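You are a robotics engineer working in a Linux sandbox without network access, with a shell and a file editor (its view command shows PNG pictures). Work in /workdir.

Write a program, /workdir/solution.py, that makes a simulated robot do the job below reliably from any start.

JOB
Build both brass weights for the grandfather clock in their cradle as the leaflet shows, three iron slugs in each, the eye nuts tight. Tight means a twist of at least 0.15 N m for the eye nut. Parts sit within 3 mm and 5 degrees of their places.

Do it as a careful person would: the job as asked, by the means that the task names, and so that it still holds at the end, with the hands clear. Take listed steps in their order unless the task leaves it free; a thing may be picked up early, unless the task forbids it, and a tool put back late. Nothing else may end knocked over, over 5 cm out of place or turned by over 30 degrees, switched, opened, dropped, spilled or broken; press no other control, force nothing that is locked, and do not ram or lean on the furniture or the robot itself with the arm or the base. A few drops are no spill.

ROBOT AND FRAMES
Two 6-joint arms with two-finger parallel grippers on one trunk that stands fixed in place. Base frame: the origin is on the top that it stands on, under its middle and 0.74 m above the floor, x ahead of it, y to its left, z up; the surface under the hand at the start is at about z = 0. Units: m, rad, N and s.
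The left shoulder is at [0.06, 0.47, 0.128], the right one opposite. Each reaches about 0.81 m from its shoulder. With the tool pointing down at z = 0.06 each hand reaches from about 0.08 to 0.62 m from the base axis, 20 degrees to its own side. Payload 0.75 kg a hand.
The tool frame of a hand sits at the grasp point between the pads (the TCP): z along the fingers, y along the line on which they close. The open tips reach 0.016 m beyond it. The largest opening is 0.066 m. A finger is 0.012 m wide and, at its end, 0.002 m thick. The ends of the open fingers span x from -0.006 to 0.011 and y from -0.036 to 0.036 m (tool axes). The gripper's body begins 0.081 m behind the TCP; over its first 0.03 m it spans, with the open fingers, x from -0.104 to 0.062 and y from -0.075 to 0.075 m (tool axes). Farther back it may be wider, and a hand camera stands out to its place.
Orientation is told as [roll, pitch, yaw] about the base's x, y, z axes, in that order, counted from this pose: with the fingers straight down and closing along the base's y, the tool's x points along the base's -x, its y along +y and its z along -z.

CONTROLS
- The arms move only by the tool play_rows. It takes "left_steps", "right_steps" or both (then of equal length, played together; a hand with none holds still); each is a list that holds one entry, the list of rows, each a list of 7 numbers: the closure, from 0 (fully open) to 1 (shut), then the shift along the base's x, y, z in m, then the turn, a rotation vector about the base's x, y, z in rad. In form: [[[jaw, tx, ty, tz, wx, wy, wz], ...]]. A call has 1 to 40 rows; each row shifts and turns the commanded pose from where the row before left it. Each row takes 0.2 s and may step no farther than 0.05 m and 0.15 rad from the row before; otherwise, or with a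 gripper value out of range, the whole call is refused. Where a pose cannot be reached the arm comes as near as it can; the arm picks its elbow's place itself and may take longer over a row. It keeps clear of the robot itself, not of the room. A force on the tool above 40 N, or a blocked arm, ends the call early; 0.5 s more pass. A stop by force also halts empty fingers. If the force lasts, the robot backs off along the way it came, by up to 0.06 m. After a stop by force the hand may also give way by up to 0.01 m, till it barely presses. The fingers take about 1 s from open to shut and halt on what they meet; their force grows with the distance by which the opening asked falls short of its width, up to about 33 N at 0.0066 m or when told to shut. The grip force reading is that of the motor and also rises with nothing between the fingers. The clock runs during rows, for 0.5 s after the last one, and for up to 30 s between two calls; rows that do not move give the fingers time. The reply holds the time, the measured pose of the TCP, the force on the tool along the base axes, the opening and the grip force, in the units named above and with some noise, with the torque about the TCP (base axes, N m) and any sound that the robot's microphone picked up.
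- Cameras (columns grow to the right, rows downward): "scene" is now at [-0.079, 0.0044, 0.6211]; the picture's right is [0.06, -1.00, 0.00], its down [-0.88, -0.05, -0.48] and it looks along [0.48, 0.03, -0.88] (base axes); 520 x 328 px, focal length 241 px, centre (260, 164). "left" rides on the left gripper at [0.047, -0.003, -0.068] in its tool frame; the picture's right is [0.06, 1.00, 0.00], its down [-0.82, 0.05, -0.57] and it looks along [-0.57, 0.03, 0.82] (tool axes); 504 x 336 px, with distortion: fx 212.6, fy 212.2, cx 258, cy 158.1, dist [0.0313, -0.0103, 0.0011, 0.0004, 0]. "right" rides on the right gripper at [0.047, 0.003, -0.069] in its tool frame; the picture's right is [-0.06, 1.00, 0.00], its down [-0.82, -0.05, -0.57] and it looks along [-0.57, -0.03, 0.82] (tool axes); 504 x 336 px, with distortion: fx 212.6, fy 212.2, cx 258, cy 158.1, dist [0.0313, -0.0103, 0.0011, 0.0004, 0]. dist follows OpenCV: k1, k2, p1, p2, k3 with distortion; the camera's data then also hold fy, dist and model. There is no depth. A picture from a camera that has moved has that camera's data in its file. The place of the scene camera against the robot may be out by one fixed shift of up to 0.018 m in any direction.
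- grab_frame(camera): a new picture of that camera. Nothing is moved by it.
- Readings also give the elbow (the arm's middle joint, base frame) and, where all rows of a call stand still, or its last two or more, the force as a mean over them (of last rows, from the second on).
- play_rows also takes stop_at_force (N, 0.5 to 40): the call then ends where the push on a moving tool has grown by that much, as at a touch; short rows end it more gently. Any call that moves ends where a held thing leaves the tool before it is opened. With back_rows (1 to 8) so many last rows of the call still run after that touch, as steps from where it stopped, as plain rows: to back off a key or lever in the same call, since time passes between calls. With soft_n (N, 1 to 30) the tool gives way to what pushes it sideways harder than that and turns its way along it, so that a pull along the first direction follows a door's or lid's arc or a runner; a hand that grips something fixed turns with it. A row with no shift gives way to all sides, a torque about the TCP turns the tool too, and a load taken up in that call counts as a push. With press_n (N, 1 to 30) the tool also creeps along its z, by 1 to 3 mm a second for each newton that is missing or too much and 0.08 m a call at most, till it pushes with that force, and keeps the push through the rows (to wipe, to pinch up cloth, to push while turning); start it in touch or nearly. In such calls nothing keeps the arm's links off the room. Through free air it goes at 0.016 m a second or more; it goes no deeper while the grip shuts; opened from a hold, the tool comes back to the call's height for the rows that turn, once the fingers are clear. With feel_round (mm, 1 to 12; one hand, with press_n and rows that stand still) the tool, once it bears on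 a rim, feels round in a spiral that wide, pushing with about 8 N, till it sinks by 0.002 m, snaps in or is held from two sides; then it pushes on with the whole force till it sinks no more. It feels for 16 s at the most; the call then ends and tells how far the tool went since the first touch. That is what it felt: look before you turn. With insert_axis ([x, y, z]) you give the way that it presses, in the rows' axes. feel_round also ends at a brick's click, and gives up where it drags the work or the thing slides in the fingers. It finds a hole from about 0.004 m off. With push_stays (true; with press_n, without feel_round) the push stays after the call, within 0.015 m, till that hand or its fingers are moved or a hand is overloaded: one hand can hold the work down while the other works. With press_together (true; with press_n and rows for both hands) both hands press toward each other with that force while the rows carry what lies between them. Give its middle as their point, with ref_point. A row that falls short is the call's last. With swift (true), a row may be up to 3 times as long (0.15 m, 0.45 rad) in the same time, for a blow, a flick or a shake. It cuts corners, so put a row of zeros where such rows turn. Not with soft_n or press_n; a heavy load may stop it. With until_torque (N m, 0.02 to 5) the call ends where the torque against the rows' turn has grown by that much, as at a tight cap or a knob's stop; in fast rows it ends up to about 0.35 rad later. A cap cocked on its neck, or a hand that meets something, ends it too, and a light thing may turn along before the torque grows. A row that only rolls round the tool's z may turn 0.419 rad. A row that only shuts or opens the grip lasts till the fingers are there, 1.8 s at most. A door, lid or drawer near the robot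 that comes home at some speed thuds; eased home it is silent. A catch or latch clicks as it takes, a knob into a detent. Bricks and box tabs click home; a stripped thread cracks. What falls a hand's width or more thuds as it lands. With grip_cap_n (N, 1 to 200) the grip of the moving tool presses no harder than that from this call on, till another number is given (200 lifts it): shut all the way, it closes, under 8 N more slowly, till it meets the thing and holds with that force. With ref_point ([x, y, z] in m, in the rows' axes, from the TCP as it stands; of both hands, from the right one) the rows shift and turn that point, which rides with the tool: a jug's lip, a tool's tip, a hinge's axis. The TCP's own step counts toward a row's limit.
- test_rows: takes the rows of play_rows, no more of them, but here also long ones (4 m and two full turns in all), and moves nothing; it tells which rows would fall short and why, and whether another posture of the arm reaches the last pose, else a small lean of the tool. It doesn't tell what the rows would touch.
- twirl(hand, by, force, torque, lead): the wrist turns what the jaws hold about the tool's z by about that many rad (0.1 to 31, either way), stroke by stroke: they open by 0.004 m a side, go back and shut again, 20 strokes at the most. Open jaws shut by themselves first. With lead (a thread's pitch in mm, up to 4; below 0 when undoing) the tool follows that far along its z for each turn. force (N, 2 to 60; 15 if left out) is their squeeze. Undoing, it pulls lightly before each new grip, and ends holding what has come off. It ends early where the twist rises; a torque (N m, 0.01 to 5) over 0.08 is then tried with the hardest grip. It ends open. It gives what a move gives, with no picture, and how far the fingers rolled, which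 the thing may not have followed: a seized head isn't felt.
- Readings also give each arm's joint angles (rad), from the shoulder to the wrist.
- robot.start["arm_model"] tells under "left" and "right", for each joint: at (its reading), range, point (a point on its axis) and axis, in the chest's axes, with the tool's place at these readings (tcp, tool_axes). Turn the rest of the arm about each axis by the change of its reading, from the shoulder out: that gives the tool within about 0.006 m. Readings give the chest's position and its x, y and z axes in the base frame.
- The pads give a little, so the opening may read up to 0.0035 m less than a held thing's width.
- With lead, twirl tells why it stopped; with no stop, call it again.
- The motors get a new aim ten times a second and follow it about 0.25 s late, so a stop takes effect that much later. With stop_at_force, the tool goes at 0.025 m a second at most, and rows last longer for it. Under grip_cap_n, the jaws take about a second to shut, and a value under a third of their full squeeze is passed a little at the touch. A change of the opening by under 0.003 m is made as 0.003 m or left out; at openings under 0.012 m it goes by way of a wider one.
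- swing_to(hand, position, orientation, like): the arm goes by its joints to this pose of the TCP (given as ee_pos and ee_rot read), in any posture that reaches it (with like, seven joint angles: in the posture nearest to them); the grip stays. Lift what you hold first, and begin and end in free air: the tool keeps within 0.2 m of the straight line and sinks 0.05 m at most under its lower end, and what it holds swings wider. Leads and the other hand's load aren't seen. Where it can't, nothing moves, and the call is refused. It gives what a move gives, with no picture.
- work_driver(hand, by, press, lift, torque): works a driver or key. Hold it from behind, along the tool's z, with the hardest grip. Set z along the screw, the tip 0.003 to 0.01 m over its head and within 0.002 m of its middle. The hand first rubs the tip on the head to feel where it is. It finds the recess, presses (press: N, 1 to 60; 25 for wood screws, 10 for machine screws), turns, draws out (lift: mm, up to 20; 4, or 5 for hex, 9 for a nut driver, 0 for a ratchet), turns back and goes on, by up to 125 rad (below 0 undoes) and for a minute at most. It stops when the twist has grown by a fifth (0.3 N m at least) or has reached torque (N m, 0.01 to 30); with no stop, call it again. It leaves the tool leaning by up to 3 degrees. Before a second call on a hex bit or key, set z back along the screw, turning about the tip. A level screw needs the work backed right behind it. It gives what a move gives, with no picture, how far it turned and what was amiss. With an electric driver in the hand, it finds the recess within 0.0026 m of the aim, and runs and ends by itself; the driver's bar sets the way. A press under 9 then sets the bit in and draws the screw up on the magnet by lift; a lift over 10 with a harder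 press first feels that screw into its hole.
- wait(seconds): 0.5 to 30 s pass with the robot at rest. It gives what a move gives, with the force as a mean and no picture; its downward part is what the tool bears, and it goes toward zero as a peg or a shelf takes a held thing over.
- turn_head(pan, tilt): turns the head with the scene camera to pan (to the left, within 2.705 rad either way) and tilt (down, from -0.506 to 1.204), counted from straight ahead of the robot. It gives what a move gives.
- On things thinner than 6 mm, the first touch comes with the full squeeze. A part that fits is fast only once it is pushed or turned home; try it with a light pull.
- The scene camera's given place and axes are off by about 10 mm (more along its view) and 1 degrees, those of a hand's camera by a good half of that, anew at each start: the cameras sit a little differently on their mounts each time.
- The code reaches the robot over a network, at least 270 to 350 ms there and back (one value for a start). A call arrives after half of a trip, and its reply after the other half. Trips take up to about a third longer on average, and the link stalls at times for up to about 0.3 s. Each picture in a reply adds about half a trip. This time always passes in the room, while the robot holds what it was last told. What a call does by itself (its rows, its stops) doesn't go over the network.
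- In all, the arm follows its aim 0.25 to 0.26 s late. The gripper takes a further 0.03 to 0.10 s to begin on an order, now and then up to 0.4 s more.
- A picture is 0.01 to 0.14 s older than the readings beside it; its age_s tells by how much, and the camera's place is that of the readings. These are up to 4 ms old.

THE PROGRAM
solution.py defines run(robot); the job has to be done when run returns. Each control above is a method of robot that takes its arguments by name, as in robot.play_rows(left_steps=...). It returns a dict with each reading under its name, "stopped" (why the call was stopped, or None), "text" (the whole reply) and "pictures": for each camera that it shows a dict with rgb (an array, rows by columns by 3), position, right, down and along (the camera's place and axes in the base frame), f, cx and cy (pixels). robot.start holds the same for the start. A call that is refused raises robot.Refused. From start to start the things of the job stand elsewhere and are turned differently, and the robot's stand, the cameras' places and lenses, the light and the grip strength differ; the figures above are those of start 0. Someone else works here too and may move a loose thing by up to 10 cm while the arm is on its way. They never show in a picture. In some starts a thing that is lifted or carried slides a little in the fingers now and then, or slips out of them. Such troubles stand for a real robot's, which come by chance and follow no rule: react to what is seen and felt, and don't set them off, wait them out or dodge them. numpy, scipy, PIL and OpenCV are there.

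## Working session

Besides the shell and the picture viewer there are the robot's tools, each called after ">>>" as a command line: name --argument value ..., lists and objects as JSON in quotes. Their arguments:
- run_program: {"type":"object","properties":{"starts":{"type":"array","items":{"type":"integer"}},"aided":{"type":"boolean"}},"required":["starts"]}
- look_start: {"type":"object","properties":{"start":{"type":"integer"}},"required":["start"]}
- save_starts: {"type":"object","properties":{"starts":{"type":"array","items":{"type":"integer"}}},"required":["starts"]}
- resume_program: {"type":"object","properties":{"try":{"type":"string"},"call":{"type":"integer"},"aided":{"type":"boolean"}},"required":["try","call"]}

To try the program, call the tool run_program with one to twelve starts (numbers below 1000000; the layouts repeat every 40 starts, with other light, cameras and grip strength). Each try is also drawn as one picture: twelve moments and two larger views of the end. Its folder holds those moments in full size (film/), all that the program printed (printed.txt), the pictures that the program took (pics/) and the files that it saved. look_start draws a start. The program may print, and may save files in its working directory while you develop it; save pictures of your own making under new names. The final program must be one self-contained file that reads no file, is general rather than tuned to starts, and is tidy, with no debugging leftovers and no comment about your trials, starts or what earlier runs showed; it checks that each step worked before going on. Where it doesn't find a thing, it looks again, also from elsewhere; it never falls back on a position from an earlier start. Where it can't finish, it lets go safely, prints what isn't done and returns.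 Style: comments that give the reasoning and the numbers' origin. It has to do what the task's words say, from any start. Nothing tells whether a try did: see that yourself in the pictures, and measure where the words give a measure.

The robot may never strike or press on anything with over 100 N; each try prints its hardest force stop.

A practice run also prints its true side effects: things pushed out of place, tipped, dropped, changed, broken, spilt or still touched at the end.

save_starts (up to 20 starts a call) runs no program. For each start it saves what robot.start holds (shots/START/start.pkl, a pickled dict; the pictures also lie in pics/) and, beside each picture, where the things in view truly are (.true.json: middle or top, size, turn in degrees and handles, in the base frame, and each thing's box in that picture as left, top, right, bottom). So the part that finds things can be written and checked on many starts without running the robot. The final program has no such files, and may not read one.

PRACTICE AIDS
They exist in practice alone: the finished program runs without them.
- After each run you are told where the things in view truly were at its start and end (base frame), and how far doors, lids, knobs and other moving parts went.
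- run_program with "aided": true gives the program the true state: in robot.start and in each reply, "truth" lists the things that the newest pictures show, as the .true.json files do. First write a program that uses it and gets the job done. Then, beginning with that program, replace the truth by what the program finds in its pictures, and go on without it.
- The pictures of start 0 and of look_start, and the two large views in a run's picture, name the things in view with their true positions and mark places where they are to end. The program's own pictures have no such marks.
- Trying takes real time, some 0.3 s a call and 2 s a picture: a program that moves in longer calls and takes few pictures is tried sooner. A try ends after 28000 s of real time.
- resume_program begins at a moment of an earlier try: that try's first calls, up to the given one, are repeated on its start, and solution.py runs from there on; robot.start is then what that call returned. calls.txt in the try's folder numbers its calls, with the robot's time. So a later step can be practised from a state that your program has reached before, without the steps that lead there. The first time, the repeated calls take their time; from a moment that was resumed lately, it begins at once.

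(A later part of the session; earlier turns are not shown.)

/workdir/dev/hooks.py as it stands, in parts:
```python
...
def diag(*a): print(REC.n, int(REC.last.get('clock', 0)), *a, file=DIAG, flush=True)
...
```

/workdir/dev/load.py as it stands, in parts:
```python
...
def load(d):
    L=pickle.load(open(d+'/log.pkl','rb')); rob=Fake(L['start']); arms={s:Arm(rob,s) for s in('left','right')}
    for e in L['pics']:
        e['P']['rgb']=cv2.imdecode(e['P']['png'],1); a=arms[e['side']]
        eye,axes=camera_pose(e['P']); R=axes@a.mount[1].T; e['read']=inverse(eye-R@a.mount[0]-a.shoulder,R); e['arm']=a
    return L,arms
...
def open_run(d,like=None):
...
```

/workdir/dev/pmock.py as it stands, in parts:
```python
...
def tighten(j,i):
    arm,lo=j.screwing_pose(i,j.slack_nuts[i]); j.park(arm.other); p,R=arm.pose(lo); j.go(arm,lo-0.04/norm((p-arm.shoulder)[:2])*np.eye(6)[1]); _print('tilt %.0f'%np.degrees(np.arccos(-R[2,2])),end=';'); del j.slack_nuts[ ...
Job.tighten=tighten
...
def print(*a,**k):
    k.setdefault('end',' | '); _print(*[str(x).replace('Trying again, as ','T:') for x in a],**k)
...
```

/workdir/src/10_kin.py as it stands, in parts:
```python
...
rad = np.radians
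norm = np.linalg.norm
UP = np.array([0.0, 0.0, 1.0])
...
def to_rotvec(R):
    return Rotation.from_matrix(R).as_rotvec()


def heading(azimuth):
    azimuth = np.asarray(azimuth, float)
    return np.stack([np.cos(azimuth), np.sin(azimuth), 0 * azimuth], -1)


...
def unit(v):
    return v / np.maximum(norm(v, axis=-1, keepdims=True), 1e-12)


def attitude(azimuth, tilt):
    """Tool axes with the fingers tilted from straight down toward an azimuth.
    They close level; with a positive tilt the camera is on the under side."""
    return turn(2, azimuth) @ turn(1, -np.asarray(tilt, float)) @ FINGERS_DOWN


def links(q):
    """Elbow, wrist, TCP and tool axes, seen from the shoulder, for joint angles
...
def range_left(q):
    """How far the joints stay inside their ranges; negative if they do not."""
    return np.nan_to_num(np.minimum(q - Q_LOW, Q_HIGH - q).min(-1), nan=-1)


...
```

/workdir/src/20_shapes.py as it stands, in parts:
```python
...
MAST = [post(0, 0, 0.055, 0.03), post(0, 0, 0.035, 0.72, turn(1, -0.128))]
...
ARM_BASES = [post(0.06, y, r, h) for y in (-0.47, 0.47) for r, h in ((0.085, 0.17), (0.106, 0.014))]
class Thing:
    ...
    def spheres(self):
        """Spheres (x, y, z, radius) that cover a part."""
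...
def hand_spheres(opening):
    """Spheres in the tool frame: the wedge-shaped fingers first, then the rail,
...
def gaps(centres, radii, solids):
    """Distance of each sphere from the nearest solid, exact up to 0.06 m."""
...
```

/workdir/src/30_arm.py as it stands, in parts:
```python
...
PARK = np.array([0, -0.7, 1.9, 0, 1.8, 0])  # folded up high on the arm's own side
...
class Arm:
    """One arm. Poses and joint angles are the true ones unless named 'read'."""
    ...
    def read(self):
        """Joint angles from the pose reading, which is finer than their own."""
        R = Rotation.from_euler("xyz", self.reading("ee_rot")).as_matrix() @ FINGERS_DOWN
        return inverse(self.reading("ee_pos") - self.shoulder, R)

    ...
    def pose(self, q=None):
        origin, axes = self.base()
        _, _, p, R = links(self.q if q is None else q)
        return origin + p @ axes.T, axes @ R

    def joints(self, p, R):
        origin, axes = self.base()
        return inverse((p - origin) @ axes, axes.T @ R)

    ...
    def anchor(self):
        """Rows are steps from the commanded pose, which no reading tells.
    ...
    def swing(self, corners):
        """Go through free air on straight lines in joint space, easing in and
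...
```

View /workdir/runs/036_start65/film.png

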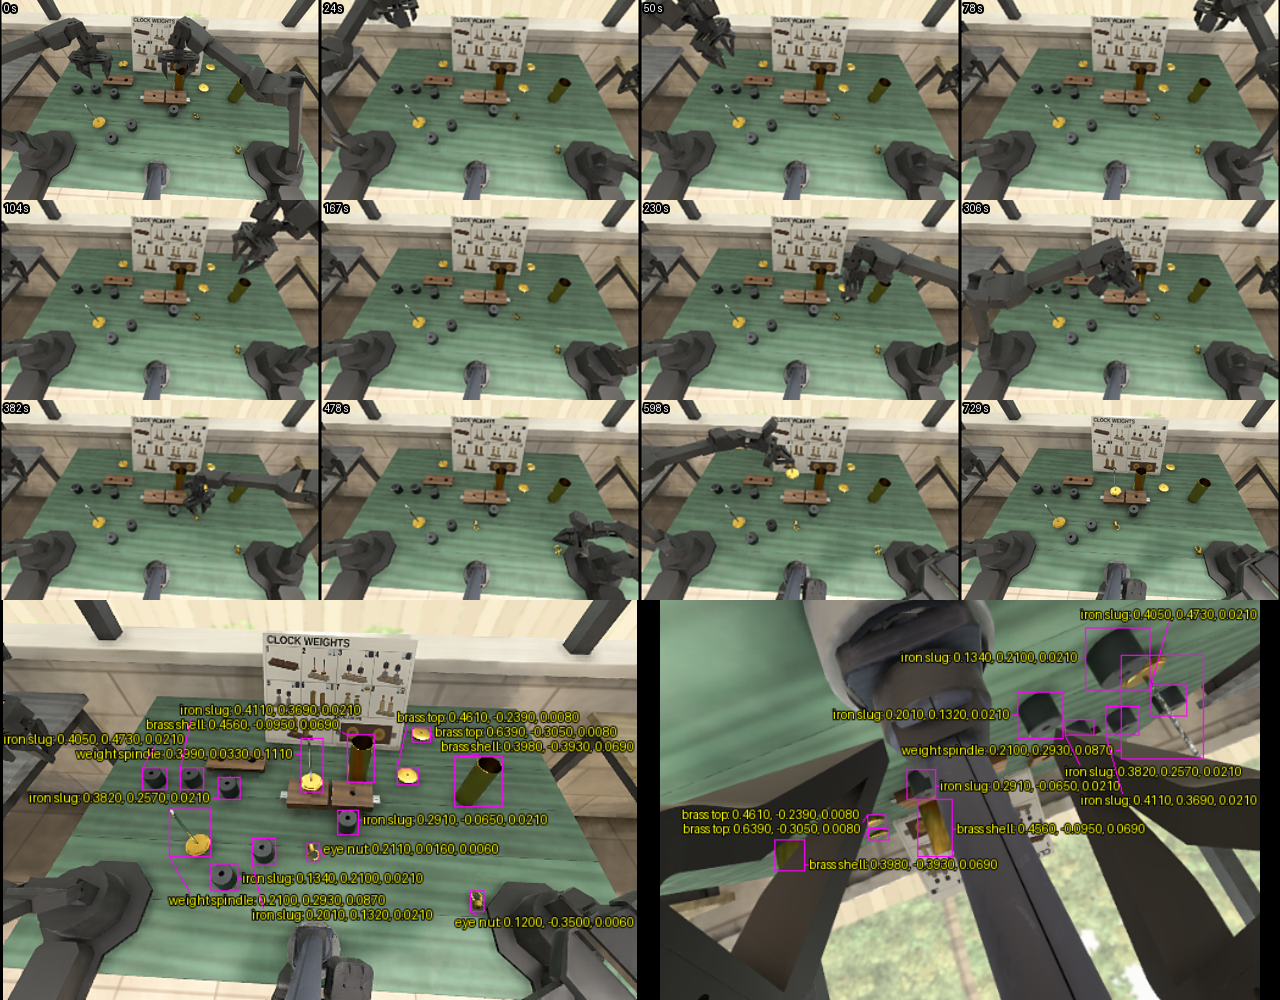

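```bash
cd /workdir; cat src/30_arm.py
```

```text
# ---------------------------------------------------------------------- arms
# What is wrong with an arm's readings, anew at each start: the offsets of the
# six joints, the shift and tilt of its base, and the shift and turn of its
# camera's mount. These are the spreads that the task's description allows.
ERROR_SPREAD = np.r_[rad([1.5, 0.6, 0.6, 3, 3, 3]), [0.006] * 3, [0.005] * 2,
                     [0.005] * 3, [0.008] * 3]
# Measured from how far each joint trails its command: its stiffness (N m/rad),
# its friction (rad, and as a share of its sag), and the part of the arm's weight
# that the motors leave uncarried, as forces at the wrist and at the TCP (N).
STIFFNESS = np.array([43, 172, 270, 65, 70, 10.0])
FRICTION = np.array([4, 2, 4, 1.5, 1.5, 3]) * 1e-3
LOADED_FRICTION = np.array([0, 0.47, 0.2, 0.1, 0.1, 0])
UNCARRIED = 4.2, 2.0
PARK = np.array([0, -0.7, 1.9, 0, 1.8, 0])  # folded up high on the arm's own side


def camera_pose(picture):
    u, _, v = np.linalg.svd(np.array([picture[k] for k in ("right", "down", "along")]).T)
    return np.array(picture["position"], float), u @ v


class Arm:
    """One arm. Poses and joint angles are the true ones unless named 'read'."""

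    def __init__(self, robot, side):
        self.robot, self.side, self.reply = robot, side, robot.start
        self.shoulder = np.array([0.06, 0.47 if side == "left" else -0.47, 0.128])
        self.errors = np.zeros(len(ERROR_SPREAD))
        self.jaw, self.held = 0.0, None
        self.other = self.lens = None  # the other arm, and what its camera has learnt
        self.way_out = None  # the height to rise to before it may swing
        self.trail = [PARK]  # corners of its last swings, which show a way back
        _, _, p, R = links(self.read)
        eye, axes = camera_pose(robot.start["pictures"][side])
        self.mount = (eye - p - self.shoulder) @ R, R.T @ axes
        self.anchor()

    def reading(self, name):
        return np.array(self.reply[f"{self.side}_{name}"], float)

    @property
    def read(self):
        """Joint angles from the pose reading, which is finer than their own."""
        R = Rotation.from_euler("xyz", self.reading("ee_rot")).as_matrix() @ FINGERS_DOWN
        return inverse(self.reading("ee_pos") - self.shoulder, R)

    @property
    def q(self):
        return self.read + self.errors[:6]

    def base(self, errors=None):
        errors = self.errors if errors is None else errors
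        return self.shoulder + errors[6:9], turn(0, errors[9]) @ turn(1, errors[10])

    def pose(self, q=None):
        origin, axes = self.base()
        _, _, p, R = links(self.q if q is None else q)
        return origin + p @ axes.T, axes @ R

    def joints(self, p, R):
        origin, axes = self.base()
        return inverse((p - origin) @ axes, axes.T @ R)

    def camera(self, read, errors=None):
        """The camera's true place and axes at these joint readings."""
        errors = self.errors if errors is None else errors
        origin, axes = self.base(errors)
        _, _, p, R = links(read + errors[:6])
        return (origin + (p + R @ (self.mount[0] + errors[11:14])) @ axes.T,
                axes @ R @ from_rotvec(errors[14:17]) @ self.mount[1])

    def spheres(self, q, in_tool):
        """Centres (..., n, 3) and radii: the spheres given in the tool frame,
        then seven for the forearm and three for the upper arm."""
        origin, axes = self.base()
        elbow, wrist, p, R = links(q)
        along = np.linspace(0.15, 1, 7)[:, None]
        centres = np.concatenate([p[..., None, :] + in_tool[:, :3] @ np.swapaxes(R, -1, -2),
                                  wrist[..., None, :] + along * (elbow - wrist)[..., None, :],
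                                  elbow[..., None, :] * (1 - along[:3])], -2)
        return origin + centres @ axes.T, np.r_[in_tool[:, 3], [0.042] * 7, [0.05] * 3]

    def in_tool(self):
        """Spheres for the hand as it is now and for what it holds."""
        if self.held:
            return np.vstack([hand_spheres(float(self.reading("opening"))), self.held.spheres()])
        return hand_spheres((1 - self.jaw) * FULL_OPENING)

    def anchor(self):
        """Rows are steps from the commanded pose, which no reading tells.
        Commanding the present pose makes it known without moving the arm."""
        self.command = self.read
        self.reply = self.robot.swing_to(
            hand=self.side, position=self.reading("ee_pos").tolist(),
            orientation=self.reading("ee_rot").tolist(),
            like=self.reading("joint angles").tolist())
        self.goal, self.trim, self.sliding = self.q, np.zeros(6), np.zeros(6)

    def play(self, rows, **options):
        """Gives the reason if the rows were cut short, else None."""
        for i in range(0, len(rows), 40):
            steps = [[[self.jaw, *map(float, row)] for row in rows[i:i + 40]]]
            self.reply = self.robot.play_rows(**{f"{self.side}_steps": steps}, **options)
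            self.other.reply = self.reply
            if reason := self.reply["stopped"]:
                self.anchor()
                return reason
        return None

    def follow(self, path):
        """Pass through these joint angles, one a row. Each command leads its
        joint by the sag and by the friction in the way that the joint slides."""
        if not np.isfinite(path).all():
            raise Trouble(f"a pose is out of the {self.side} arm's reach")
        load = WEIGHT[self.held.kind] if self.held else 0.0
        rows, before = [], self.q
        for q in path:
            change, before = q - before, q
            self.sliding += (np.sign(change) - self.sliding) * np.minimum(np.abs(change) / 0.012, 1)
            _, wrist, p, _ = links(q + 1e-6 * np.eye(7, 6))
            energy = UNCARRIED[0] * wrist[:, 2] + (UNCARRIED[1] + load) * p[:, 2]
            sag = (energy[:6] - energy[6]) / 1e-6 / STIFFNESS
            friction = (FRICTION + LOADED_FRICTION * np.abs(sag)) * self.sliding
            command = q - self.errors[:6] + sag + friction + self.trim
            _, _, p, R = links(np.array([self.command, command]))
            step = np.r_[p[1] - p[0], to_rotvec(R[1] @ R[0].T)]
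            n = int(max(norm(step[:3]) / 0.049, norm(step[3:]) / 0.149)) + 1
            rows += [step / n] * n
            self.command = command
        self.goal = path[-1]
        reason = self.play(rows + [np.zeros(6)])
        if reason and "left the tool" in reason and not self.held:
            # The robot also says so when the hand leaves a part that it has put down.
            self.follow(path[norm(path - self.q, axis=1).argmin():])
        elif reason:
            raise Trouble(f"the {self.side} arm was stopped: {reason}")

    def swing(self, corners):
        """Go through free air on straight lines in joint space, easing in and
        out of every corner, and more slowly with a part in the hand."""
        path, start = [], self.q
        for end in corners:
            line = start + np.linspace(0, 1, 41)[:, None] * (end - start)
            p, R = self.pose(line)
            cost = np.maximum(norm(np.diff(p, axis=0), axis=1) / 0.045,
                              rotation_angle(R[1:], R[:-1]) / 0.14)
            cost = np.r_[0, np.cumsum(np.maximum(cost, np.abs(end - start).max() / 40 / 0.14))]
            pace = np.r_[0.3, 0.7, np.ones(int(cost[-1] * (1.4 if self.held else 1))), 0.5, 0.2]
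            share = np.interp(np.cumsum(pace) / pace.sum() * cost[-1], cost, np.linspace(0, 1, 41))
            path += list(start + share[:, None] * (end - start))
            start = end
        self.trail = self.trail[-12:] + list(corners)
        fading, self.trim = np.outer(np.linspace(1, 0, len(path)), self.trim), np.zeros(6)
        self.follow(path + fading)

    def glide(self, p, R=None, step=0.02, gain=1.0):
        """Move straight from where the tool has got to, which also takes out
        what it trailed by. A gain under 1 damps the sideways correction, since
        the joints stick and slip."""
        R = self.pose(self.goal)[1] if R is None else R
        p0, R0 = self.pose()
        shift, twist = (p - p0) * [gain, gain, 1], gain * to_rotvec(R @ R0.T)
        n = int(max(norm(shift) / step, norm(twist) / 0.1)) + 1
        share = np.arange(1, n + 1)[:, None] / n
        self.trim = self.trim + self.goal - self.q
        self.follow(self.joints(p0 + share * shift, from_rotvec(share * twist) @ R0))

    def settle(self, p, R, within=0.0008):
        """Glide to a pose and take out the sideways error that remains."""
        self.glide(p, R)
        for _ in range(4):
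            if norm((self.pose()[0] - p)[:2]) > within:
                self.glide(np.r_[p[:2], min(p[2], self.pose()[0][2])], R, gain=0.7)

    def trailing(self):
        """How far the tool stays above its command. It grows as the tool presses."""
        return self.pose()[0][2] - self.pose(self.goal + self.trim)[0][2]

    def give(self):
        """How far the tool yields to a push from below (m/N): some 0.4 mm close
        to the shoulder, four times that far out."""
        z = links(self.q + 1e-6 * np.eye(7, 6))[2][:, 2]
        return (((z[:6] - z[6]) / 1e-6) ** 2 / STIFFNESS).sum() + 0.0001

    def lower(self, p, R, tight=(), near=0.002):
        """Go straight down to a pose in short steps, shortest at the end and
        about the given heights above it. The trailing tells the push: this stops
        at a light touch when it is near, and at a firm one before. Friction makes
        the tool trail too, so the count begins anew while it still gets on.
        Gives the height that is left."""
        light, firm, most = np.clip(self.give() * np.array([3, 7, 15]), [0.0015, 0.003, 0.005], [0.005, 0.012, 0.025])
        marks, reached = np.array([0, *tight]), self.pose()[0][2] - p[2]
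        first = free = self.trailing()
        for _ in range(80):
            left = self.pose()[0][2] - p[2]
            if left < reached - 0.0015:
                reached, free = left, min(self.trailing(), free + light)
            pressing = self.trailing() - free
            if left < 0.0005 or pressing > (light if left < near else firm) or self.trailing() - first > most:
                break
            ahead = (left - marks)[left - marks > -0.006].min()
            step = min(np.clip(ahead - 0.005, min(light, 0.0025), min(most, 0.02)), left + 0.0005)
            self.glide(p + (left - step) * UP, R, step=0.007, gain=0.6)
        if pressing > 0.8 * light:  # ease off, lest the hand jump when it lets go
            here, axes = self.pose()
            self.trim = self.trim + self.joints(here + (pressing - 0.4 * light) * UP, axes) - self.q
            self.follow(self.goal[None])
        return left

    def leave(self):
        """Rise straight out of a tight place, or by the shoulder where the arm is
        too short for that. A load far out may take more than one pull."""
        height, self.way_out = self.way_out or 0.0, None
        p, R = self.pose()
        above = np.r_[p[:2], height]
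        for _ in range(3):
            if (lacking := height - self.pose()[0][2]) < 0.005:
                break
            if range_left(self.joints(above, R)) > -0.05:
                self.glide(above, R)
            else:
                self.swing([self.q - lacking / norm((p - self.shoulder)[:2]) * np.eye(6)[1]])

    def roll(self, angle, **options):
        """Turn the last joint alone; such rows may be 0.419 rad long. Gives the
        reason if it was cut short."""
        n = int(abs(angle) / 0.41) + 1
        row = np.r_[0, 0, 0, links(self.command)[3][:, 2] * angle / n]
        self.command = self.command + angle * np.eye(6)[5]
        self.goal = self.goal + angle * np.eye(6)[5]
        return self.play([row] * n + [np.zeros(6)] * 2, **options)

    def twist(self):
        """The torque that the wrist has to overcome to roll on, friction included."""
        return abs(self.reading("wrist_torque") @ self.pose()[1][:, 2])

    def set_opening(self, opening, **options):
        """Gives the opening that the fingers have come to."""
        self.jaw = float(1 - opening / FULL_OPENING)
        if self.play([np.zeros(6)], **options):
            self.play([np.zeros(6)], **options)
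        return float(self.reading("opening"))

    def photograph(self):
        """A picture, and the joint readings that belong to it."""
        picture = self.robot.grab_frame(camera=self.side)["pictures"][self.side]
        eye, axes = camera_pose(picture)
        R = axes @ self.mount[1].T
        return picture, inverse(eye - R @ self.mount[0] - self.shoulder, R)
```

```bash
cd /workdir; grep -v "^[0-9]* [0-9]*    \(locate\|measure\|in hand\|find_s\|errs\)" runs/036_start44/diag.txt | tail -42 | cut -c1-330
```

```text
274 581    lower left give 0.93 left 0.4 err [-0.0, -0.3, 0.4] calls 4 19.7:0.2,0.6/0 6.0:0.8,1.8/1 3.5:0.8,0.9/1 0.4:-0.0,-0.3/1
276 584 PUT_ON left 0
300 629    lower left give 2.70 left 0.5 err [0.2, 0.0, 0.5] calls 17 157.6:-0.3,0.7/1 154.8:-0.6,0.6/0 151.7:-0.9,-0.6/-0 149.0:-0.7,-0.7/-0 147.5:-0.5,-0.3/1 145.6:0.5,0.7/1 126.1:-0.1,0.5/1 105.6:-0.2,0.4/1 86.8:-0.4,-0.2/2 65.9:-0.5,0.2/1 45.8:0.4,0.8/1 26.2:-0.1,1.1/1 5.3:0.5,0.4/1 2.7:0.6,-0.1/0 0.5:-0.3,-0.4/1 0.6:0.3,0.0
300 629    release slug finger tilt 50 open 0.0483 q [-1.15  0.54  1.59  1.13  0.52 -1.52]
305 635 CHECKPOINT [2, 2]
305 635 PICK left slug[218.9, 406.4, 0.0] 
313 655 TEXT left hand out of reach, approached as far as the arm can: row 1 (row 1: the arm would meet the robot's body; short by 0.003 m and 0.0 rad)
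314 656    lower left give 0.47 left 29.6 err [-2.5, 4.5, 33.0] calls 3 29.6:-0.5,1.2/2 29.6:-0.6,1.3/9
314 656 TROUBLE the fingers met something on their way to a slug
314 656 RECOVER
315 657 SEARCH
321 672 CHECKPOINT [2, 2]
321 672 PICK left slug[142.7, 691.4, 23.9] 
333 699    lower left give 0.71 left -0.6 err [0.0, -0.7, -0.6] calls 6 34.1:-0.6,0.6/1 24.1:-0.0,0.1/2 12.8:-0.9,-1.9/2 4.5:-0.0,-0.7/1 2.3:0.2,-0.4/1 -0.6:0.0,-0.7/1
334 701 TROUBLE the slug is not between the fingers
334 701 RECOVER
336 704 CHECKPOINT [2, 2]
336 704 PICK left slug[218.8, 406.5, -0.0] 
342 725 TEXT left hand out of reach, approached as far as the arm can: row 1 (row 1: the arm would meet the robot's body; short by 0.01 m and 0.0 rad)
343 726 TEXT left hand out of reach, approached as far as the arm can: row 1 (row 1: the arm would meet the robot's body; short by 0.01 m and 0.0 rad)
344 728 TEXT left hand out of reach, approached as far as the arm can: row 1 (row 1: the arm would meet the robot's body; short by 0.01 m and 0.017 rad)
345 729 TEXT left hand out of reach, approached as far as the arm can: row 1 (row 1: the arm would meet the robot's body; short by 0.01 m and 0.017 rad)
346 730 TEXT left hand out of reach, approached as far as the arm can: row 1 (row 1: the arm would meet the robot's body; short by 0.009 m and 0.017 rad)
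347 731 TEXT left hand out of reach, approached as far as the arm can: row 1 (row 1: the arm would meet the robot's body; short by 0.004 m and 0.0 rad)
348 732    lower left give 0.53 left 44.7 err [0.2, 3.1, 46.6] calls 2 44.7:1.3,1.7/7
348 732 TROUBLE the fingers met something on their way to a slug
348 732 RECOVER
348 732 SEARCH
348 732 EXAMINE 0
352 743 EXAMINE 1
353 745 TEXT left hand out of reach, approached as far as the arm can: row 1 (row 1: the arm is stretched; short by 0.01 m and 0.0 rad)
359 766 TEXT left hand out of reach, approached as far as the arm can: row 1 (row 1: the arm is stretched; short by 0.036 m and 0.14 rad)
362 769 TEXT left hand out of reach, approached as far as the arm can: row 1 (row 1: the arm is stretched; short by 0.013 m and 0.105 rad)
364 771 TEXT left hand out of reach, approached as far as the arm can: row 1 (row 1: the arm is stretched; short by 0.049 m and 0.07 rad)
366 772 TEXT left hand out of reach, approached as far as the arm can: row 1 (row 1: the arm is stretched; short by 0.03 m and 0.122 rad)
368 774 TEXT left hand out of reach, approached as far as the arm can: row 1 (row 1: the arm is stretched; short by 0.045 m and 0.017 rad)
371 778 TEXT left hand out of reach, approached as far as the arm can: row 3 (row 3: the arm is stretched; short by 0.012 m and 0.087 rad)
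373 798 TEXT left hand out of reach, approached as far as the arm can: row 1 (row 1: the arm is stretched; short by 0.04 m and 0.14 rad)
375 800 TEXT left hand out of reach, approached as far as the arm can: row 1 (row 1: the arm is stretched; short by 0.022 m and 0.14 rad)
377 802 TEXT left hand out of reach, approached as far as the arm can: row 1 (row 1: the arm is stretched; short by 0.016 m and 0.14 rad)
379 833 TEXT left hand out of reach, approached as far as the arm can: row 1 (row 1: the arm is stretched; short by 0.043 m and 0.14 rad)
381 835 TEXT left hand out of reach, approached as far as the arm can: row 1 (row 1: the arm is stretched; short by 0.032 m and 0.14 rad)
```

```bash
cd /workdir; cat > /tmp/t2.py <<'E'
exec(open('dev/load.py').read())
L=open_run('036_start65'); a=L['arms']['right']
for n,side,cmd,goal,q,held,jaw,op,ft in L['moves']:
    if 146<=n<=182 and side=='right':
        p,R=a.pose(q); print(n,'q',q.round(2),'goal-q',(goal-q).round(2),'p',(p*1000).round(0),'cmd z %.1f'%(1000*(a.pose(cmd+a.errors[:6])[0]-p)[2]),'F',ft[:3].round(0))
print(L['start']['arm_model']['right'])
E
python /tmp/t2.py | cut -c1-900; sed -n 1,22p src/10_kin.py; sed -n '/^def inverse/,/^def range_left/p' src/10_kin.py
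```

```text
146 q [ 1.3  -0.31  2.62 -0.13  1.08 -0.39] goal-q [-0.   -0.    0.   -0.   -0.    0.01] p [ 119. -344.   40.] cmd z -0.5 F [0. 1. 3.]
147 q [ 1.29 -0.31  2.62 -0.13  1.08 -0.38] goal-q [-0. -0. -0.  0. -0. -0.] p [ 120. -345.   40.] cmd z -0.1 F [-0.  1.  1.]
148 q [ 1.29 -0.31  2.62 -0.13  1.08 -0.37] goal-q [-0. -0.  0.  0. -0. -0.] p [ 120. -345.   40.] cmd z 0.1 F [-1. -0.  0.]
149 q [ 1.29 -0.31  2.62 -0.14  1.08 -0.37] goal-q [ 0.   -0.    0.    0.    0.   -0.01] p [ 121. -344.   39.] cmd z 0.5 F [-1. -1.  1.]
150 q [ 1.29 -0.31  2.62 -0.13  1.08 -0.37] goal-q [ 0.   -0.    0.    0.    0.   -0.01] p [ 121. -344.   39.] cmd z 0.9 F [-1.  1.  1.]
151 q [ 1.29 -0.3   2.63 -0.13  1.04 -0.37] goal-q [ 0.  0.  0. -0.  0.  0.] p [ 121. -343.   34.] cmd z -0.1 F [0. 0. 3.]
152 q [ 1.29 -0.28  2.63 -0.13  1.02 -0.38] goal-q [ 0.    0.    0.   -0.    0.    0.01] p [ 121. -343.   29.] cmd z -0.5 F [-0.  0.  1.]
153 q [ 1.29 -0.28  2.64 -0.13  1.02 -0.38] goal-q [ 0.    0.   -0.   -0.    0.    0.01] p [ 121. -344.   28.] cmd z -0.6 F [-1.  1.  3.]
154 q [ 1.29 -0.26  2.64 -0.14  1.   -0.36] goal-q [ 0.   -0.   -0.    0.    0.01 -0.01] p [ 121. -344.   25.] cmd z 0.5 F [2. 0. 4.]
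155 q [ 1.29 -0.26  2.64 -0.14  1.   -0.37] goal-q [ 0.   -0.    0.   -0.   -0.01  0.  ] p [ 121. -346.   24.] cmd z 0.2 F [ 1. -0.  2.]
156 q [ 1.3  -0.25  2.64 -0.14  0.99 -0.36] goal-q [-0.01  0.    0.    0.   -0.   -0.01] p [ 120. -344.   23.] cmd z -0.4 F [1. 1. 2.]
157 q [ 1.3  -0.25  2.65 -0.14  0.99 -0.35] goal-q [-0.01  0.   -0.    0.   -0.   -0.01] p [ 120. -344.   22.] cmd z -0.5 F [-0.  1.  2.]
158 q [ 1.29 -0.24  2.65 -0.14  0.98 -0.36] goal-q [ 0.  0.  0. -0.  0.  0.] p [ 120. -343.   21.] cmd z -0.7 F [0. 1. 2.]
159 q [ 1.29 -0.24  2.65 -0.14  0.97 -0.36] goal-q [-0.  0.  0.  0. -0.  0.] p [ 121. -343.   19.] cmd z -1.0 F [-0.  1.  5.]
160 q [ 1.29 -0.24  2.65 -0.14  0.97 -0.36] goal-q [ 0.  0.  0.  0. -0.  0.] p [ 121. -343.   19.] cmd z -1.7 F [ 1. -0.  8.]
161 q [ 1.29 -0.24  2.65 -0.15  0.96 -0.36] goal-q [-0.  0.  0.  0. -0.  0.] p [ 121. -343.   18.] cmd z -2.8 F [-0.  3. 13.]
162 q [ 1.29 -0.23  2.65 -0.14  0.96 -0.36] goal-q [ 0.    0.01  0.    0.   -0.01  0.  ] p [ 121. -343.   18.] cmd z -4.3 F [-2. -1. 25.]
163 q [ 1.29 -0.24  2.65 -0.14  0.96 -0.36] goal-q [ 0.    0.01  0.   -0.   -0.    0.  ] p [ 121. -343.   18.] cmd z -2.3 F [-2.  0. 15.]
164 q [ 1.29 -0.24  2.65 -0.14  0.96 -0.36] goal-q [0. 0. 0. 0. 0. 0.] p [ 121. -343.   18.] cmd z -2.6 F [ 3.  3. 12.]
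165 q [ 1.28 -0.2   2.62 -0.13  0.99 -0.37] goal-q [-0.    0.   -0.01 -0.01 -0.03 -0.  ] p [ 122. -342.   18.] cmd z -1.2 F [ -9. -12.  27.]
167 q [ 1.28 -0.18  2.61 -0.13  1.01 -0.37] goal-q [0. 0. 0. 0. 0. 0.] p [ 123. -341.   18.] cmd z 0.1 F [0. 0. 5.]
168 q [ 1.28 -0.38  2.5  -0.12  1.32 -0.41] goal-q [-0.    0.   -0.01  0.    0.   -0.  ] p [ 122. -343.   84.] cmd z 5.1 F [ 0.  0. -4.]
169 q [ 0.41 -0.13  2.41  0.32  1.4  -2.71] goal-q [-0. -0. -0. -0. -0.  0.] p [ 174. -356.   76.] cmd z 2.9 F [ 4.  3. -3.]
171 q [ 0.47 -0.18  2.43  0.3   1.39 -2.27] goal-q [ 0.42 -0.28  0.11 -0.16 -0.1   2.77] p [ 166. -354.   78.] cmd z 8.8 F [ 4.  2. -0.]
172 q [ 0.47 -0.18  2.43  0.3   1.39 -2.27] goal-q [ 0.42 -0.28  0.11 -0.16 -0.1   2.76] p [ 166. -354.   78.] cmd z 8.9 F [ 3.  0. -0.]
173 q [ 0.29 -0.51  2.73  0.53  1.09 -1.72] goal-q [ 0.6   0.18 -0.1  -0.38 -0.01  2.18] p [ 156. -350.   63.] cmd z -10.8 F [ 2.  2. -0.]
174 q [ 0.4  -0.92  2.95  0.81  0.89 -1.29] goal-q [ 0.42  0.46 -0.24 -0.63  0.08  1.24] p [ 138. -317.   75.] cmd z -14.3 F [ 4. -1.  1.]
175 q [ 1.35 -1.15  3.05  0.48  0.31 -0.11] goal-q [-0.43  0.62 -0.3  -0.32  0.58  0.32] p [  75. -274.   98.] cmd z -20.5 F [1. 3. 2.]
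176 q [ 1.39 -1.1   3.05  0.37  0.17  0.03] goal-q [-0.38  0.51 -0.26 -0.13  0.65  0.27] p [  84. -265.  105.] cmd z -52.5 F [ 0. -3.  4.]
177 q [ 1.58 -1.04  3.08 -2.14  0.43  2.54] goal-q [-0.56  0.45 -0.29  2.38  0.37 -2.21] p [ 128. -252.  154.] cmd z -109.3 F [-1.  3.  1.]
178 q [ 2.25 -0.7   2.49 -0.04  1.46  2.53] goal-q [-1.11 -0.23  0.14  0.09 -0.45 -1.96] p [ -11. -372.  132.] cmd z -53.6 F [-0. -1. -3.]
179 q [ 1.86 -1.15  2.58 -0.06  1.5   2.56] goal-q [-0.55  0.41  0.01  0.15 -0.12 -1.37] p [  45. -383.  155.] cmd z -69.4 F [-4.  2.  2.]
180 q [ 1.78 -1.19  2.58 -0.07  1.5   2.47] goal-q [-0.47  0.45  0.    0.16 -0.12 -1.27] p [  54. -384.  157.] cmd z -68.7 F [-5.  1.  2.]
182 q [ 2.12 -0.66  2.2  -0.06  1.85  2.27] goal-q [-2.12 -0.04 -0.3   0.06 -0.05 -2.27] p [  11. -370.  221.] cmd z 89.3 F [0. 2. 0.]
{'at': [0.96796, 0.60703, 0.0, 0.72134, 0.00105, 1.83731, 0.95714], 'range': [[-3.05433, 3.05433], [-1.81514, 1.22173], [0.0, 0.0], [0.03491, 3.10669], [-3.05433, 3.05433], [-1.8326, 2.19911], [-3.05433, 3.05433]], 'point': [[0.06, -0.47, -0.048], [0.06, -0.47, 0.0], [0.06, -0.47, 0.0], [0.1847, -0.2887, 0.2125], [0.2948, -0.1288, 0.2605], [0.3498, -0.0488, 0.2845], [0.3483, -0.0508, 0.1798]], 'axis': [[0.0, 0.0, 1.0], [-0.8238, 0.5669, 0.0], [0.0, 0.0, 0.0], [-0.8238, 0.5669, 0.0], [0.5503, 0.7997, 0.2401], [-0.8239, 0.5667, 0.001], [-0.0145, -0.0192, -0.9997]], 'slides': [False, False, False, False, False, False, False], 'tcp': [0.347, -0.0527, 0.0848], 'tool_axes': [[-0.9999, -0.0103, 0.0139], [-0.0105, 0.9998, -0.0191], [-0.0137, -0.0192, -0.9997]]}
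import copy
from collections import Counter

import cv2
import numpy as np
from scipy import ndimage
from scipy.sparse.csgraph import dijkstra
from scipy.spatial.transform import Rotation

rad = np.radians
norm = np.linalg.norm
UP = np.array([0.0, 0.0, 1.0])
RANDOM = np.random.default_rng(0)


class Trouble(Exception):
    """A step did not work; the caller looks again and retries or gives up."""


# ---------------------------------------------------------------- kinematics
# Link lengths follow from robot.start["arm_model"]. Joints: waist, shoulder,
# elbow, forearm roll, wrist pitch, wrist roll.
def inverse(p, R):
    """Joint angles (elbow up, wrist pitch positive); NaN out of reach."""
    w = p - HAND * R[..., 2]
    d, upper = norm(w, axis=-1), norm(UPPER_ARM)
    lean = np.arctan2(norm(w[..., :2], axis=-1), w[..., 2])
    with np.errstate(invalid="ignore"):
        first = lean - np.arccos((upper**2 + d**2 - FOREARM**2) / (2 * upper * d))
        second = lean + np.arccos((FOREARM**2 + d**2 - upper**2) / (2 * FOREARM * d))
    lift = first - np.arctan2(UPPER_ARM[0], UPPER_ARM[2])
    M = np.swapaxes(turn(2, bearing(w)) @ turn(1, second), -1, -2) @ R
    return np.stack([bearing(w), lift, second - lift,
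                     np.arctan2(M[..., 1, 2], M[..., 0, 2]),
                     np.arccos(np.clip(M[..., 2, 2], -1, 1)),
                     np.arctan2(M[..., 2, 1], -M[..., 2, 0])], -1)


def range_left(q):
```

```bash
cd /workdir; cat > dev/ev_drag.py <<'E'
exec(open('dev/load.py').read())
import re
for d in sorted(glob.glob('runs/03[3-9]_start*')+glob.glob('runs/04*_start*')):
    try: T=open(d+'/diag.txt').read().split('\n')
    except: continue
    idx=[i for i,l in enumerate(T) if ' DRAG ' in l]
    if not idx: continue
    L=open_run(d)
    for i in idx:
        seg=T[i+1:i+8]; low=[l for l in seg if '   lower' in l]
        if not low or 'locate' not in seg[0]: continue
        w=low[0].split(); n=int(w[0]); a=L['arms'][w[3]]
        end=[int(l.split()[0]) for l in T[T.index(low[0]):] if 'CHECKPOINT' in l or 'SEARCH' in l][0]
        M=[m for m in L['moves'] if n-1<=m[0]<=end]
        p,R=a.pose(M[0][4]); 
        nxt=[l for l in T[T.index(low[0]):] if 'locate nut' in l][:1]
        print(d[5:],'give',w[5],'left',w[7],'tilt %.0f'%np.degrees(np.arccos(-R[2,2])),'from',p[:2].round(3),'to',a.pose(M[-1][4])[0][:2].round(3),'next',nxt and re.findall(r'\[.*?\]',nxt[0])[0])
        print('    F',' '.join('%.0f/%.0f'%(norm(m[8][:2]),m[8][2]) for m in M),' z',' '.join('%.0f'%(1000*a.pose(m[4])[0][2]) for m in M))
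E
python dev/ev_drag.py | cut -c1-250; grep -c "out of reach" runs/03[3-6]*/diag.txt | grep -v ":0"; grep -h "out of reach" runs/03[3-5]*/diag.txt runs/036_start{46,5*,61,62,63,64,66}/diag.txt | cut -c1-220 | head -20
```

```text
033_start116 give 1.83 left 3.5 tilt 15 from [ 0.514 -0.29 ] to [ 0.493 -0.329] next [435.8, -212.3, 10.9]
    F 8/16 7/8 11/12 7/6 10/5 10/4 10/5 2/-2 1/-3  z 19 19 19 19 19 19 19 73 85
033_start116 give 1.47 left 3.6 tilt 15 from [ 0.438 -0.24 ] to [ 0.465 -0.25 ] next [478.6, -267.3, 10.9]
    F 6/16 4/12 9/15 19/20 25/19 20/16 1/-4 1/-4  z 20 20 20 20 20 20 73 87
033_start116 give 1.61 left 2.4 tilt 0 from [ 0.488 -0.295] to [ 0.433 -0.304] next [446.2, -281.6, 10.9]
    F 8/11 6/6 9/10 9/3 8/1 10/3 7/2 1/-3 1/-2  z 18 19 18 19 19 19 19 78 86
033_start45 give 1.85 left 2.6 tilt 30 from [ 0.527 -0.311] to [ 0.462 -0.298] next [320.5, -470.1, 10.9]
    F 5/15 1/9 1/12 8/3 6/3 6/4 6/4 6/5 1/-3 1/-4  z 16 17 17 16 17 17 17 17 73 84
033_start72 give 3.09 left 6.1 tilt 31 from [ 0.682 -0.316] to [ 0.529 -0.403] next [326.8, -143.1, 10.9]
    F 4/8 2/5 3/7 10/3 11/2 9/2 10/4 9/3 8/3 8/4 7/3 8/2 8/3 7/3 5/3 0/-4 1/-3  z 23 23 22 22 21 21 21 21 21 21 21 21 21 21 21 74 87
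033_start72 give 1.51 left 3.3 tilt 30 from [ 0.318 -0.116] to [ 0.241 -0.11 ] next [247.3, -136.3, 10.9]
    F 7/15 4/10 2/12 8/4 6/4 6/5 5/5 4/3 4/3 1/-4 2/-3  z 20 20 20 20 21 21 20 20 20 79 87
033_start93 give 0.38 left 10.4 tilt 30 from [ 0.113 -0.35 ] to [ 0.12  -0.294] next [361.6, -305.9, 10.9]
    F 1/23 1/2 1/16 11/21 8/9 10/20 11/18 0/-4 2/-4  z 24 24 23 23 20 20 20 78 85
033_start93 give 1.09 left 3.1 tilt 15 from [ 0.368 -0.277] to [ 0.303 -0.298] next [100.0, -282.6, 10.9]
    F 5/12 2/6 5/14 8/3 9/3 8/2 8/2 7/3 1/-4 1/-4  z 18 18 18 18 18 18 18 18 79 86
035_start128 give 2.46 left 4.7 tilt 42 from [ 0.526 -0.143] to [ 0.465 -0.215] next [184.8, -8.5, 10.9]
    F 4/6 1/4 1/7 8/1 9/1 7/2 8/2 7/2 4/1 7/1 1/-4 0/-4  z 17 17 17 17 17 17 17 17 17 17 73 82
035_start59 give 2.83 left 0.1 tilt 30 from [ 0.313 -0.094] to [ 0.237 -0.078] next [417.4, -490.6, 10.9]
    F 0/2 3/6 4/5 13/-1 9/-2 11/-2 12/0 11/0 1/-4 1/-4  z 19 17 17 17 17 17 17 17 80 87
035_start60 give 2.25 left 0.0 tilt 0 from [ 0.255 -0.058] to [ 0.207 -0.015] next [235.8, -11.4, 10.9]
    F 3/2 2/6 9/7 13/-0 11/-0 9/-0 11/0 10/1 1/-5 1/-2  z 18 16 16 16 16 16 16 16 80 87
036_start46 give 1.40 left 2.0 tilt 0 from [ 0.459 -0.321] to [ 0.434 -0.368] next [151.5, -140.1, 10.9]
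    F 8/9 6/5 10/9 8/2 8/4 8/6 9/4 0/-4 1/-3  z 18 18 18 18 18 18 18 76 86
036_start56 give 2.30 left 1.9 tilt 15 from [ 0.425 -0.036] to [ 0.303 -0.105] next [292.2, -134.3, 10.9]
    F 2/11 2/7 11/5 13/4 13/3 12/3 11/2 11/3 11/2 11/2 9/2 8/4 10/2 2/-4 1/-2  z 17 17 17 17 17 17 17 17 17 17 17 17 18 76 85
036_start56 give 1.42 left 1.3 tilt 0 from [ 0.303 -0.111] to [ 0.21  -0.144] next [214.1, -169.6, 10.8]
    F 3/16 4/10 2/8 10/5 10/4 11/5 12/5 10/4 9/3 9/3 0/-3 0/-5  z 17 17 17 17 17 17 18 18 18 18 78 86
036_start65 give 0.34 left 3.2 tilt 15 from [ 0.121 -0.343] to [ 0.122 -0.343] next [94.3, -344.7, 10.9]
    F 2/25 2/15 4/12 16/27 0/5 0/-4  z 18 18 18 18 18 84
runs/033_start72/diag.txt:1
runs/036_start44/diag.txt:19
runs/036_start46/diag.txt:1
runs/036_start54/diag.txt:1
runs/036_start64/diag.txt:2
runs/036_start65/diag.txt:11
434 928 TEXT left hand out of reach, approached as far as the arm can: row 2 (row 2: the arm would meet the robot's body; short by 0.005 m and 0.0 rad)
519 1064 TEXT right hand out of reach, approached as far as the arm can: row 1 (row 1: the arm would meet the robot's body; short by 0.004 m and 0.0 rad)
490 995 TEXT right hand out of reach, approached as far as the arm can: row 1 (row 1: the arm would meet the robot's body; short by 0.003 m and 0.0 rad)
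351 747 TEXT left hand out of reach, approached as far as the arm can: row 1 (row 1: the arm would meet the robot's body; short by 0.004 m and 0.0 rad)
352 748 TEXT left hand out of reach, approached as far as the arm can: row 1 (row 1: the arm would meet the robot's body; short by 0.007 m and 0.0 rad)
```

```bash
cd /workdir; cat mk.sh; cat > dev/exp_body.py <<'E'


import pickle
def own_gap(centres, radii):
    apart = norm(centres[..., :-10, None, :] - centres[..., None, -3:, :], axis=-1)
    return (apart - radii[:-10, None] - radii[-3:]).min((-1, -2))
def body(arm,q,opening):
    c,r=arm.spheres(np.nan_to_num(q),hand_spheres(opening))
    return np.minimum(gaps(c[...,:-3,:],r[:-3],ARM_BASES+MAST).min(-1),own_gap(c,r))
def run(robot):
    arms=[Arm(robot,s) for s in('left','right')]; arms[0].other,arms[1].other=arms[::-1]
    for a in arms: a.swing([a.q-0.2*np.eye(6)[1],PARK]); a.anchor()
    rng=np.random.default_rng(5); out=[]
    while len(out)<COUNT:
        a=arms[len(out)%2]; opening=rng.choice([0.066,0.066,0.03,0.0])
        if rng.random()<0.85: p=a.shoulder*[1,1,0]+heading(rng.uniform(-2.2,2.2))*rng.uniform(.08,.26)+UP*rng.choice([rng.uniform(.015,.06),rng.uniform(.015,.3)])
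        else: p=heading(rng.uniform(-1.8,1.8))*rng.uniform(.03,.2)+UP*rng.uniform(.015,.4)
        R=attitude(rng.uniform(0,6.3),rad(rng.uniform(-60,65)))
        centre=a.shoulder if norm((p-a.shoulder)[:2])<.27 else np.array([-0.128*p[2],0,0])
        away=unit(unit((p-centre)*[1,1,0])*rng.uniform(0,1)+UP*rng.uniform(0,1))
        line=a.joints(p+np.linspace(.1,0,26)[:,None]*away,np.broadcast_to(R,(26,3,3)))
        if range_left(line).min()<0 or np.abs(np.diff(line,axis=0)).max()>.15: continue
        g=body(a,line,opening)
        if not(g[0]>.03 and g[-1]<-0.02): continue
        c,r=a.spheres(line[-1],hand_spheres(opening))
        if (c[:,2]-r).min()<0: continue
        way=a.read+np.linspace(0,1,15)[1:,None]*(line[0]-a.read)
        if body(a,way,opening).min()<.025: continue
        path=np.vstack([a.read,way,line[1:]]); _,_,P,RR=links(path)
        rows=[[1-opening/.066,*map(float,P[i+1]-P[i]),*map(float,to_rotvec(RR[i+1]@RR[i].T))] for i in range(len(path)-1)]
        try: r=robot.test_rows(**{a.side+'_steps':[rows]})
        except robot.Refused as e: r={'text':'REFUSED '+str(e)}
        out.append((a.side,opening,path,r['text']))
        if len(out)<=4: print(list(r.keys()),r['text'][:700],g.round(3))
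    pickle.dump(out,open('body.pkl','wb'))
E
cat src/10_kin.py src/20_shapes.py src/30_arm.py dev/exp_body.py > solution.py; echo "COUNT=6" >> solution.py
```

```text
#!/bin/bash
# mk.sh [dev] [extra python]
cd /workdir; cat src/*.py > solution.py
if [ "$1" = dev ]; then cat dev/hooks.py >> solution.py; echo "$2" >> solution.py; fi
python -m py_compile solution.py && wc -l solution.py
```

>>> run_program --starts '[44]'

```text
start 44: the program ran to its end; ended at 14 s after 12 calls; force stops 0; side effects: none; picture: runs/037_start44/film.png
truly, at the start (base frame, m): weight spindle middle [0.343, 0.406, 0.087], turned 36.0 degrees; iron slug middle [0.227, 0.016, 0.021], turned 16.0 degrees; iron slug middle [0.408, 0.281, 0.021], turned -173.0 degrees; iron slug middle [0.217, 0.405, 0.021], turned -172.0 degrees; brass shell middle [0.498, -0.136, 0.069], turned 142.0 degrees; brass top middle [0.412, -0.241, 0.008], turned -83.0 degrees; weight spindle middle [0.526, 0.065, 0.087], turned -161.0 degrees; iron slug middle [0.332, 0.319, 0.021], turned -70.0 degrees; iron slug middle [0.453, -0.021, 0.021], turned -58.0 degrees; iron slug middle [0.273, 0.175, 0.021], turned 141.0 degrees; brass shell middle [0.29, -0.117, 0.069], turned 53.0 degrees; brass top middle [0.446, -0.442, 0.008], turned 40.0 degrees; eye nut middle [0.261, -0.298, 0.006], turned 56.0 degrees; eye nut middle [0.291, -0.394, 0.006], turned -1.0 degrees; parts board middle [0.49, 0.31, 0.009], turned -90.0 degrees
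truly, at the end (base frame, m): weight spindle middle [0.343, 0.406, 0.087], turned 36.0 degrees; iron slug middle [0.227, 0.016, 0.021], turned 16.0 degrees; iron slug middle [0.408, 0.281, 0.021], turned -173.0 degrees; iron slug middle [0.217, 0.405, 0.021], turned -172.0 degrees; brass shell middle [0.498, -0.136, 0.069], turned 142.0 degrees; brass top middle [0.412, -0.241, 0.008], turned -83.0 degrees; weight spindle middle [0.526, 0.065, 0.087], turned -161.0 degrees; iron slug middle [0.332, 0.319, 0.021], turned -70.0 degrees; iron slug middle [0.453, -0.021, 0.021], turned -58.0 degrees; iron slug middle [0.273, 0.175, 0.021], turned 141.0 degrees; brass shell middle [0.29, -0.117, 0.069], turned 53.0 degrees; brass top middle [0.446, -0.442, 0.008], turned 40.0 degrees; eye nut middle [0.261, -0.298, 0.006], turned 56.0 degrees; eye nut middle [0.291, -0.394, 0.006], turned -1.0 degrees; parts board middle [0.49, 0.31, 0.009], turned -90.0 degrees
['stopped', 'text', 'left hand would fall short', 'pictures'] left hand would fall short: row 33, 34, 35, 36, 37, 38, 39 (row 33: the arm would meet the robot's body; short by 0.004 m and 0.0 rad; no clear posture reaches the last pose from here; it does with the tool turned by [-0.489, 0.157, -0.035] rad about the base axes) [ 0.049  0.046  0.042  0.039  0.035  0.032  0.028  0.025  0.022  0.019
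  0.016  0.013  0.011  0.008  0.005  0.003 -0.    -0.003 -0.005 -0.008
 -0.011 -0.014 -0.016 -0.019 -0.022 -0.024]
['stopped', 'text', 'right hand would fall short', 'pictures'] right hand would fall short: row 30, 31, 32, 33, 34, 35, 36, 37, 38, 39 (row 30: the arm would meet the robot's body; short by 0.006 m and 0.0 rad; no clear posture reaches the last pose from here) [ 0.033  0.031  0.03   0.028  0.027  0.025  0.021  0.017  0.013  0.009
  0.005  0.002 -0.002 -0.006 -0.009 -0.013 -0.016 -0.017 -0.018 -0.019
 -0.019 -0.02  -0.021 -0.021 -0.022 -0.023]
['stopped', 'text', 'left hand would fall short', 'pictures'] left hand would fall short: row 29, 30, 31, 32, 33, 34, 35, 36, 37, 38, 39 (row 29: the arm would meet the robot's body; short by 0.006 m and 0.0 rad; no clear posture reaches the last pose from here) [ 0.045  0.041  0.037  0.033  0.029  0.026  0.022  0.018  0.015  0.011
  0.008  0.004  0.001 -0.002 -0.004 -0.006 -0.008 -0.01  -0.012 -0.013
 -0.015 -0.017 -0.019 -0.021 -0.022 -0.024]
['stopped', 'text', 'every row is in reach', 'pictures'] every row is in reach [ 0.055  0.052  0.048  0.044  0.04   0.036  0.033  0.029  0.025  0.022
  0.019  0.015  0.012  0.01   0.007  0.005  0.004  0.002 -0.002 -0.005
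 -0.009 -0.013 -0.015 -0.017 -0.019 -0.021]
```

```bash
cd /workdir; sed -i 's/if len(out)<=4: print.*/pass/' dev/exp_body.py; cat src/10_kin.py src/20_shapes.py src/30_arm.py dev/exp_body.py > solution.py; echo "COUNT=1200" >> solution.py
```

```text
(no output)
```

>>> run_program --starts '[44]' --aided true

```text
start 44: the program ran to its end; ended at 439 s after 1206 calls; force stops 0; side effects: none; picture: runs/038_start44/film.png
truly, at the start (base frame, m): weight spindle middle [0.343, 0.406, 0.087], turned 36.0 degrees; iron slug middle [0.227, 0.016, 0.021], turned 16.0 degrees; iron slug middle [0.408, 0.281, 0.021], turned -173.0 degrees; iron slug middle [0.217, 0.405, 0.021], turned -172.0 degrees; brass shell middle [0.498, -0.136, 0.069], turned 142.0 degrees; brass top middle [0.412, -0.241, 0.008], turned -83.0 degrees; weight spindle middle [0.526, 0.065, 0.087], turned -161.0 degrees; iron slug middle [0.332, 0.319, 0.021], turned -70.0 degrees; iron slug middle [0.453, -0.021, 0.021], turned -58.0 degrees; iron slug middle [0.273, 0.175, 0.021], turned 141.0 degrees; brass shell middle [0.29, -0.117, 0.069], turned 53.0 degrees; brass top middle [0.446, -0.442, 0.008], turned 40.0 degrees; eye nut middle [0.261, -0.298, 0.006], turned 56.0 degrees; eye nut middle [0.291, -0.394, 0.006], turned -1.0 degrees; parts board middle [0.49, 0.31, 0.009], turned -90.0 degrees
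truly, at the end (base frame, m): weight spindle middle [0.343, 0.406, 0.087], turned 36.0 degrees; iron slug middle [0.227, 0.016, 0.021], turned 16.0 degrees; iron slug middle [0.408, 0.281, 0.021], turned -173.0 degrees; iron slug middle [0.217, 0.405, 0.021], turned -172.0 degrees; brass shell middle [0.498, -0.136, 0.069], turned 142.0 degrees; brass top middle [0.412, -0.241, 0.008], turned -83.0 degrees; weight spindle middle [0.526, 0.065, 0.087], turned -161.0 degrees; iron slug middle [0.332, 0.319, 0.021], turned -70.0 degrees; iron slug middle [0.453, -0.021, 0.021], turned -58.0 degrees; iron slug middle [0.273, 0.175, 0.021], turned 141.0 degrees; brass shell middle [0.29, -0.117, 0.069], turned 53.0 degrees; brass top middle [0.446, -0.442, 0.008], turned 40.0 degrees; eye nut middle [0.261, -0.298, 0.006], turned 56.0 degrees; eye nut middle [0.291, -0.394, 0.006], turned -1.0 degrees; parts board middle [0.49, 0.31, 0.009], turned -90.0 degrees
```

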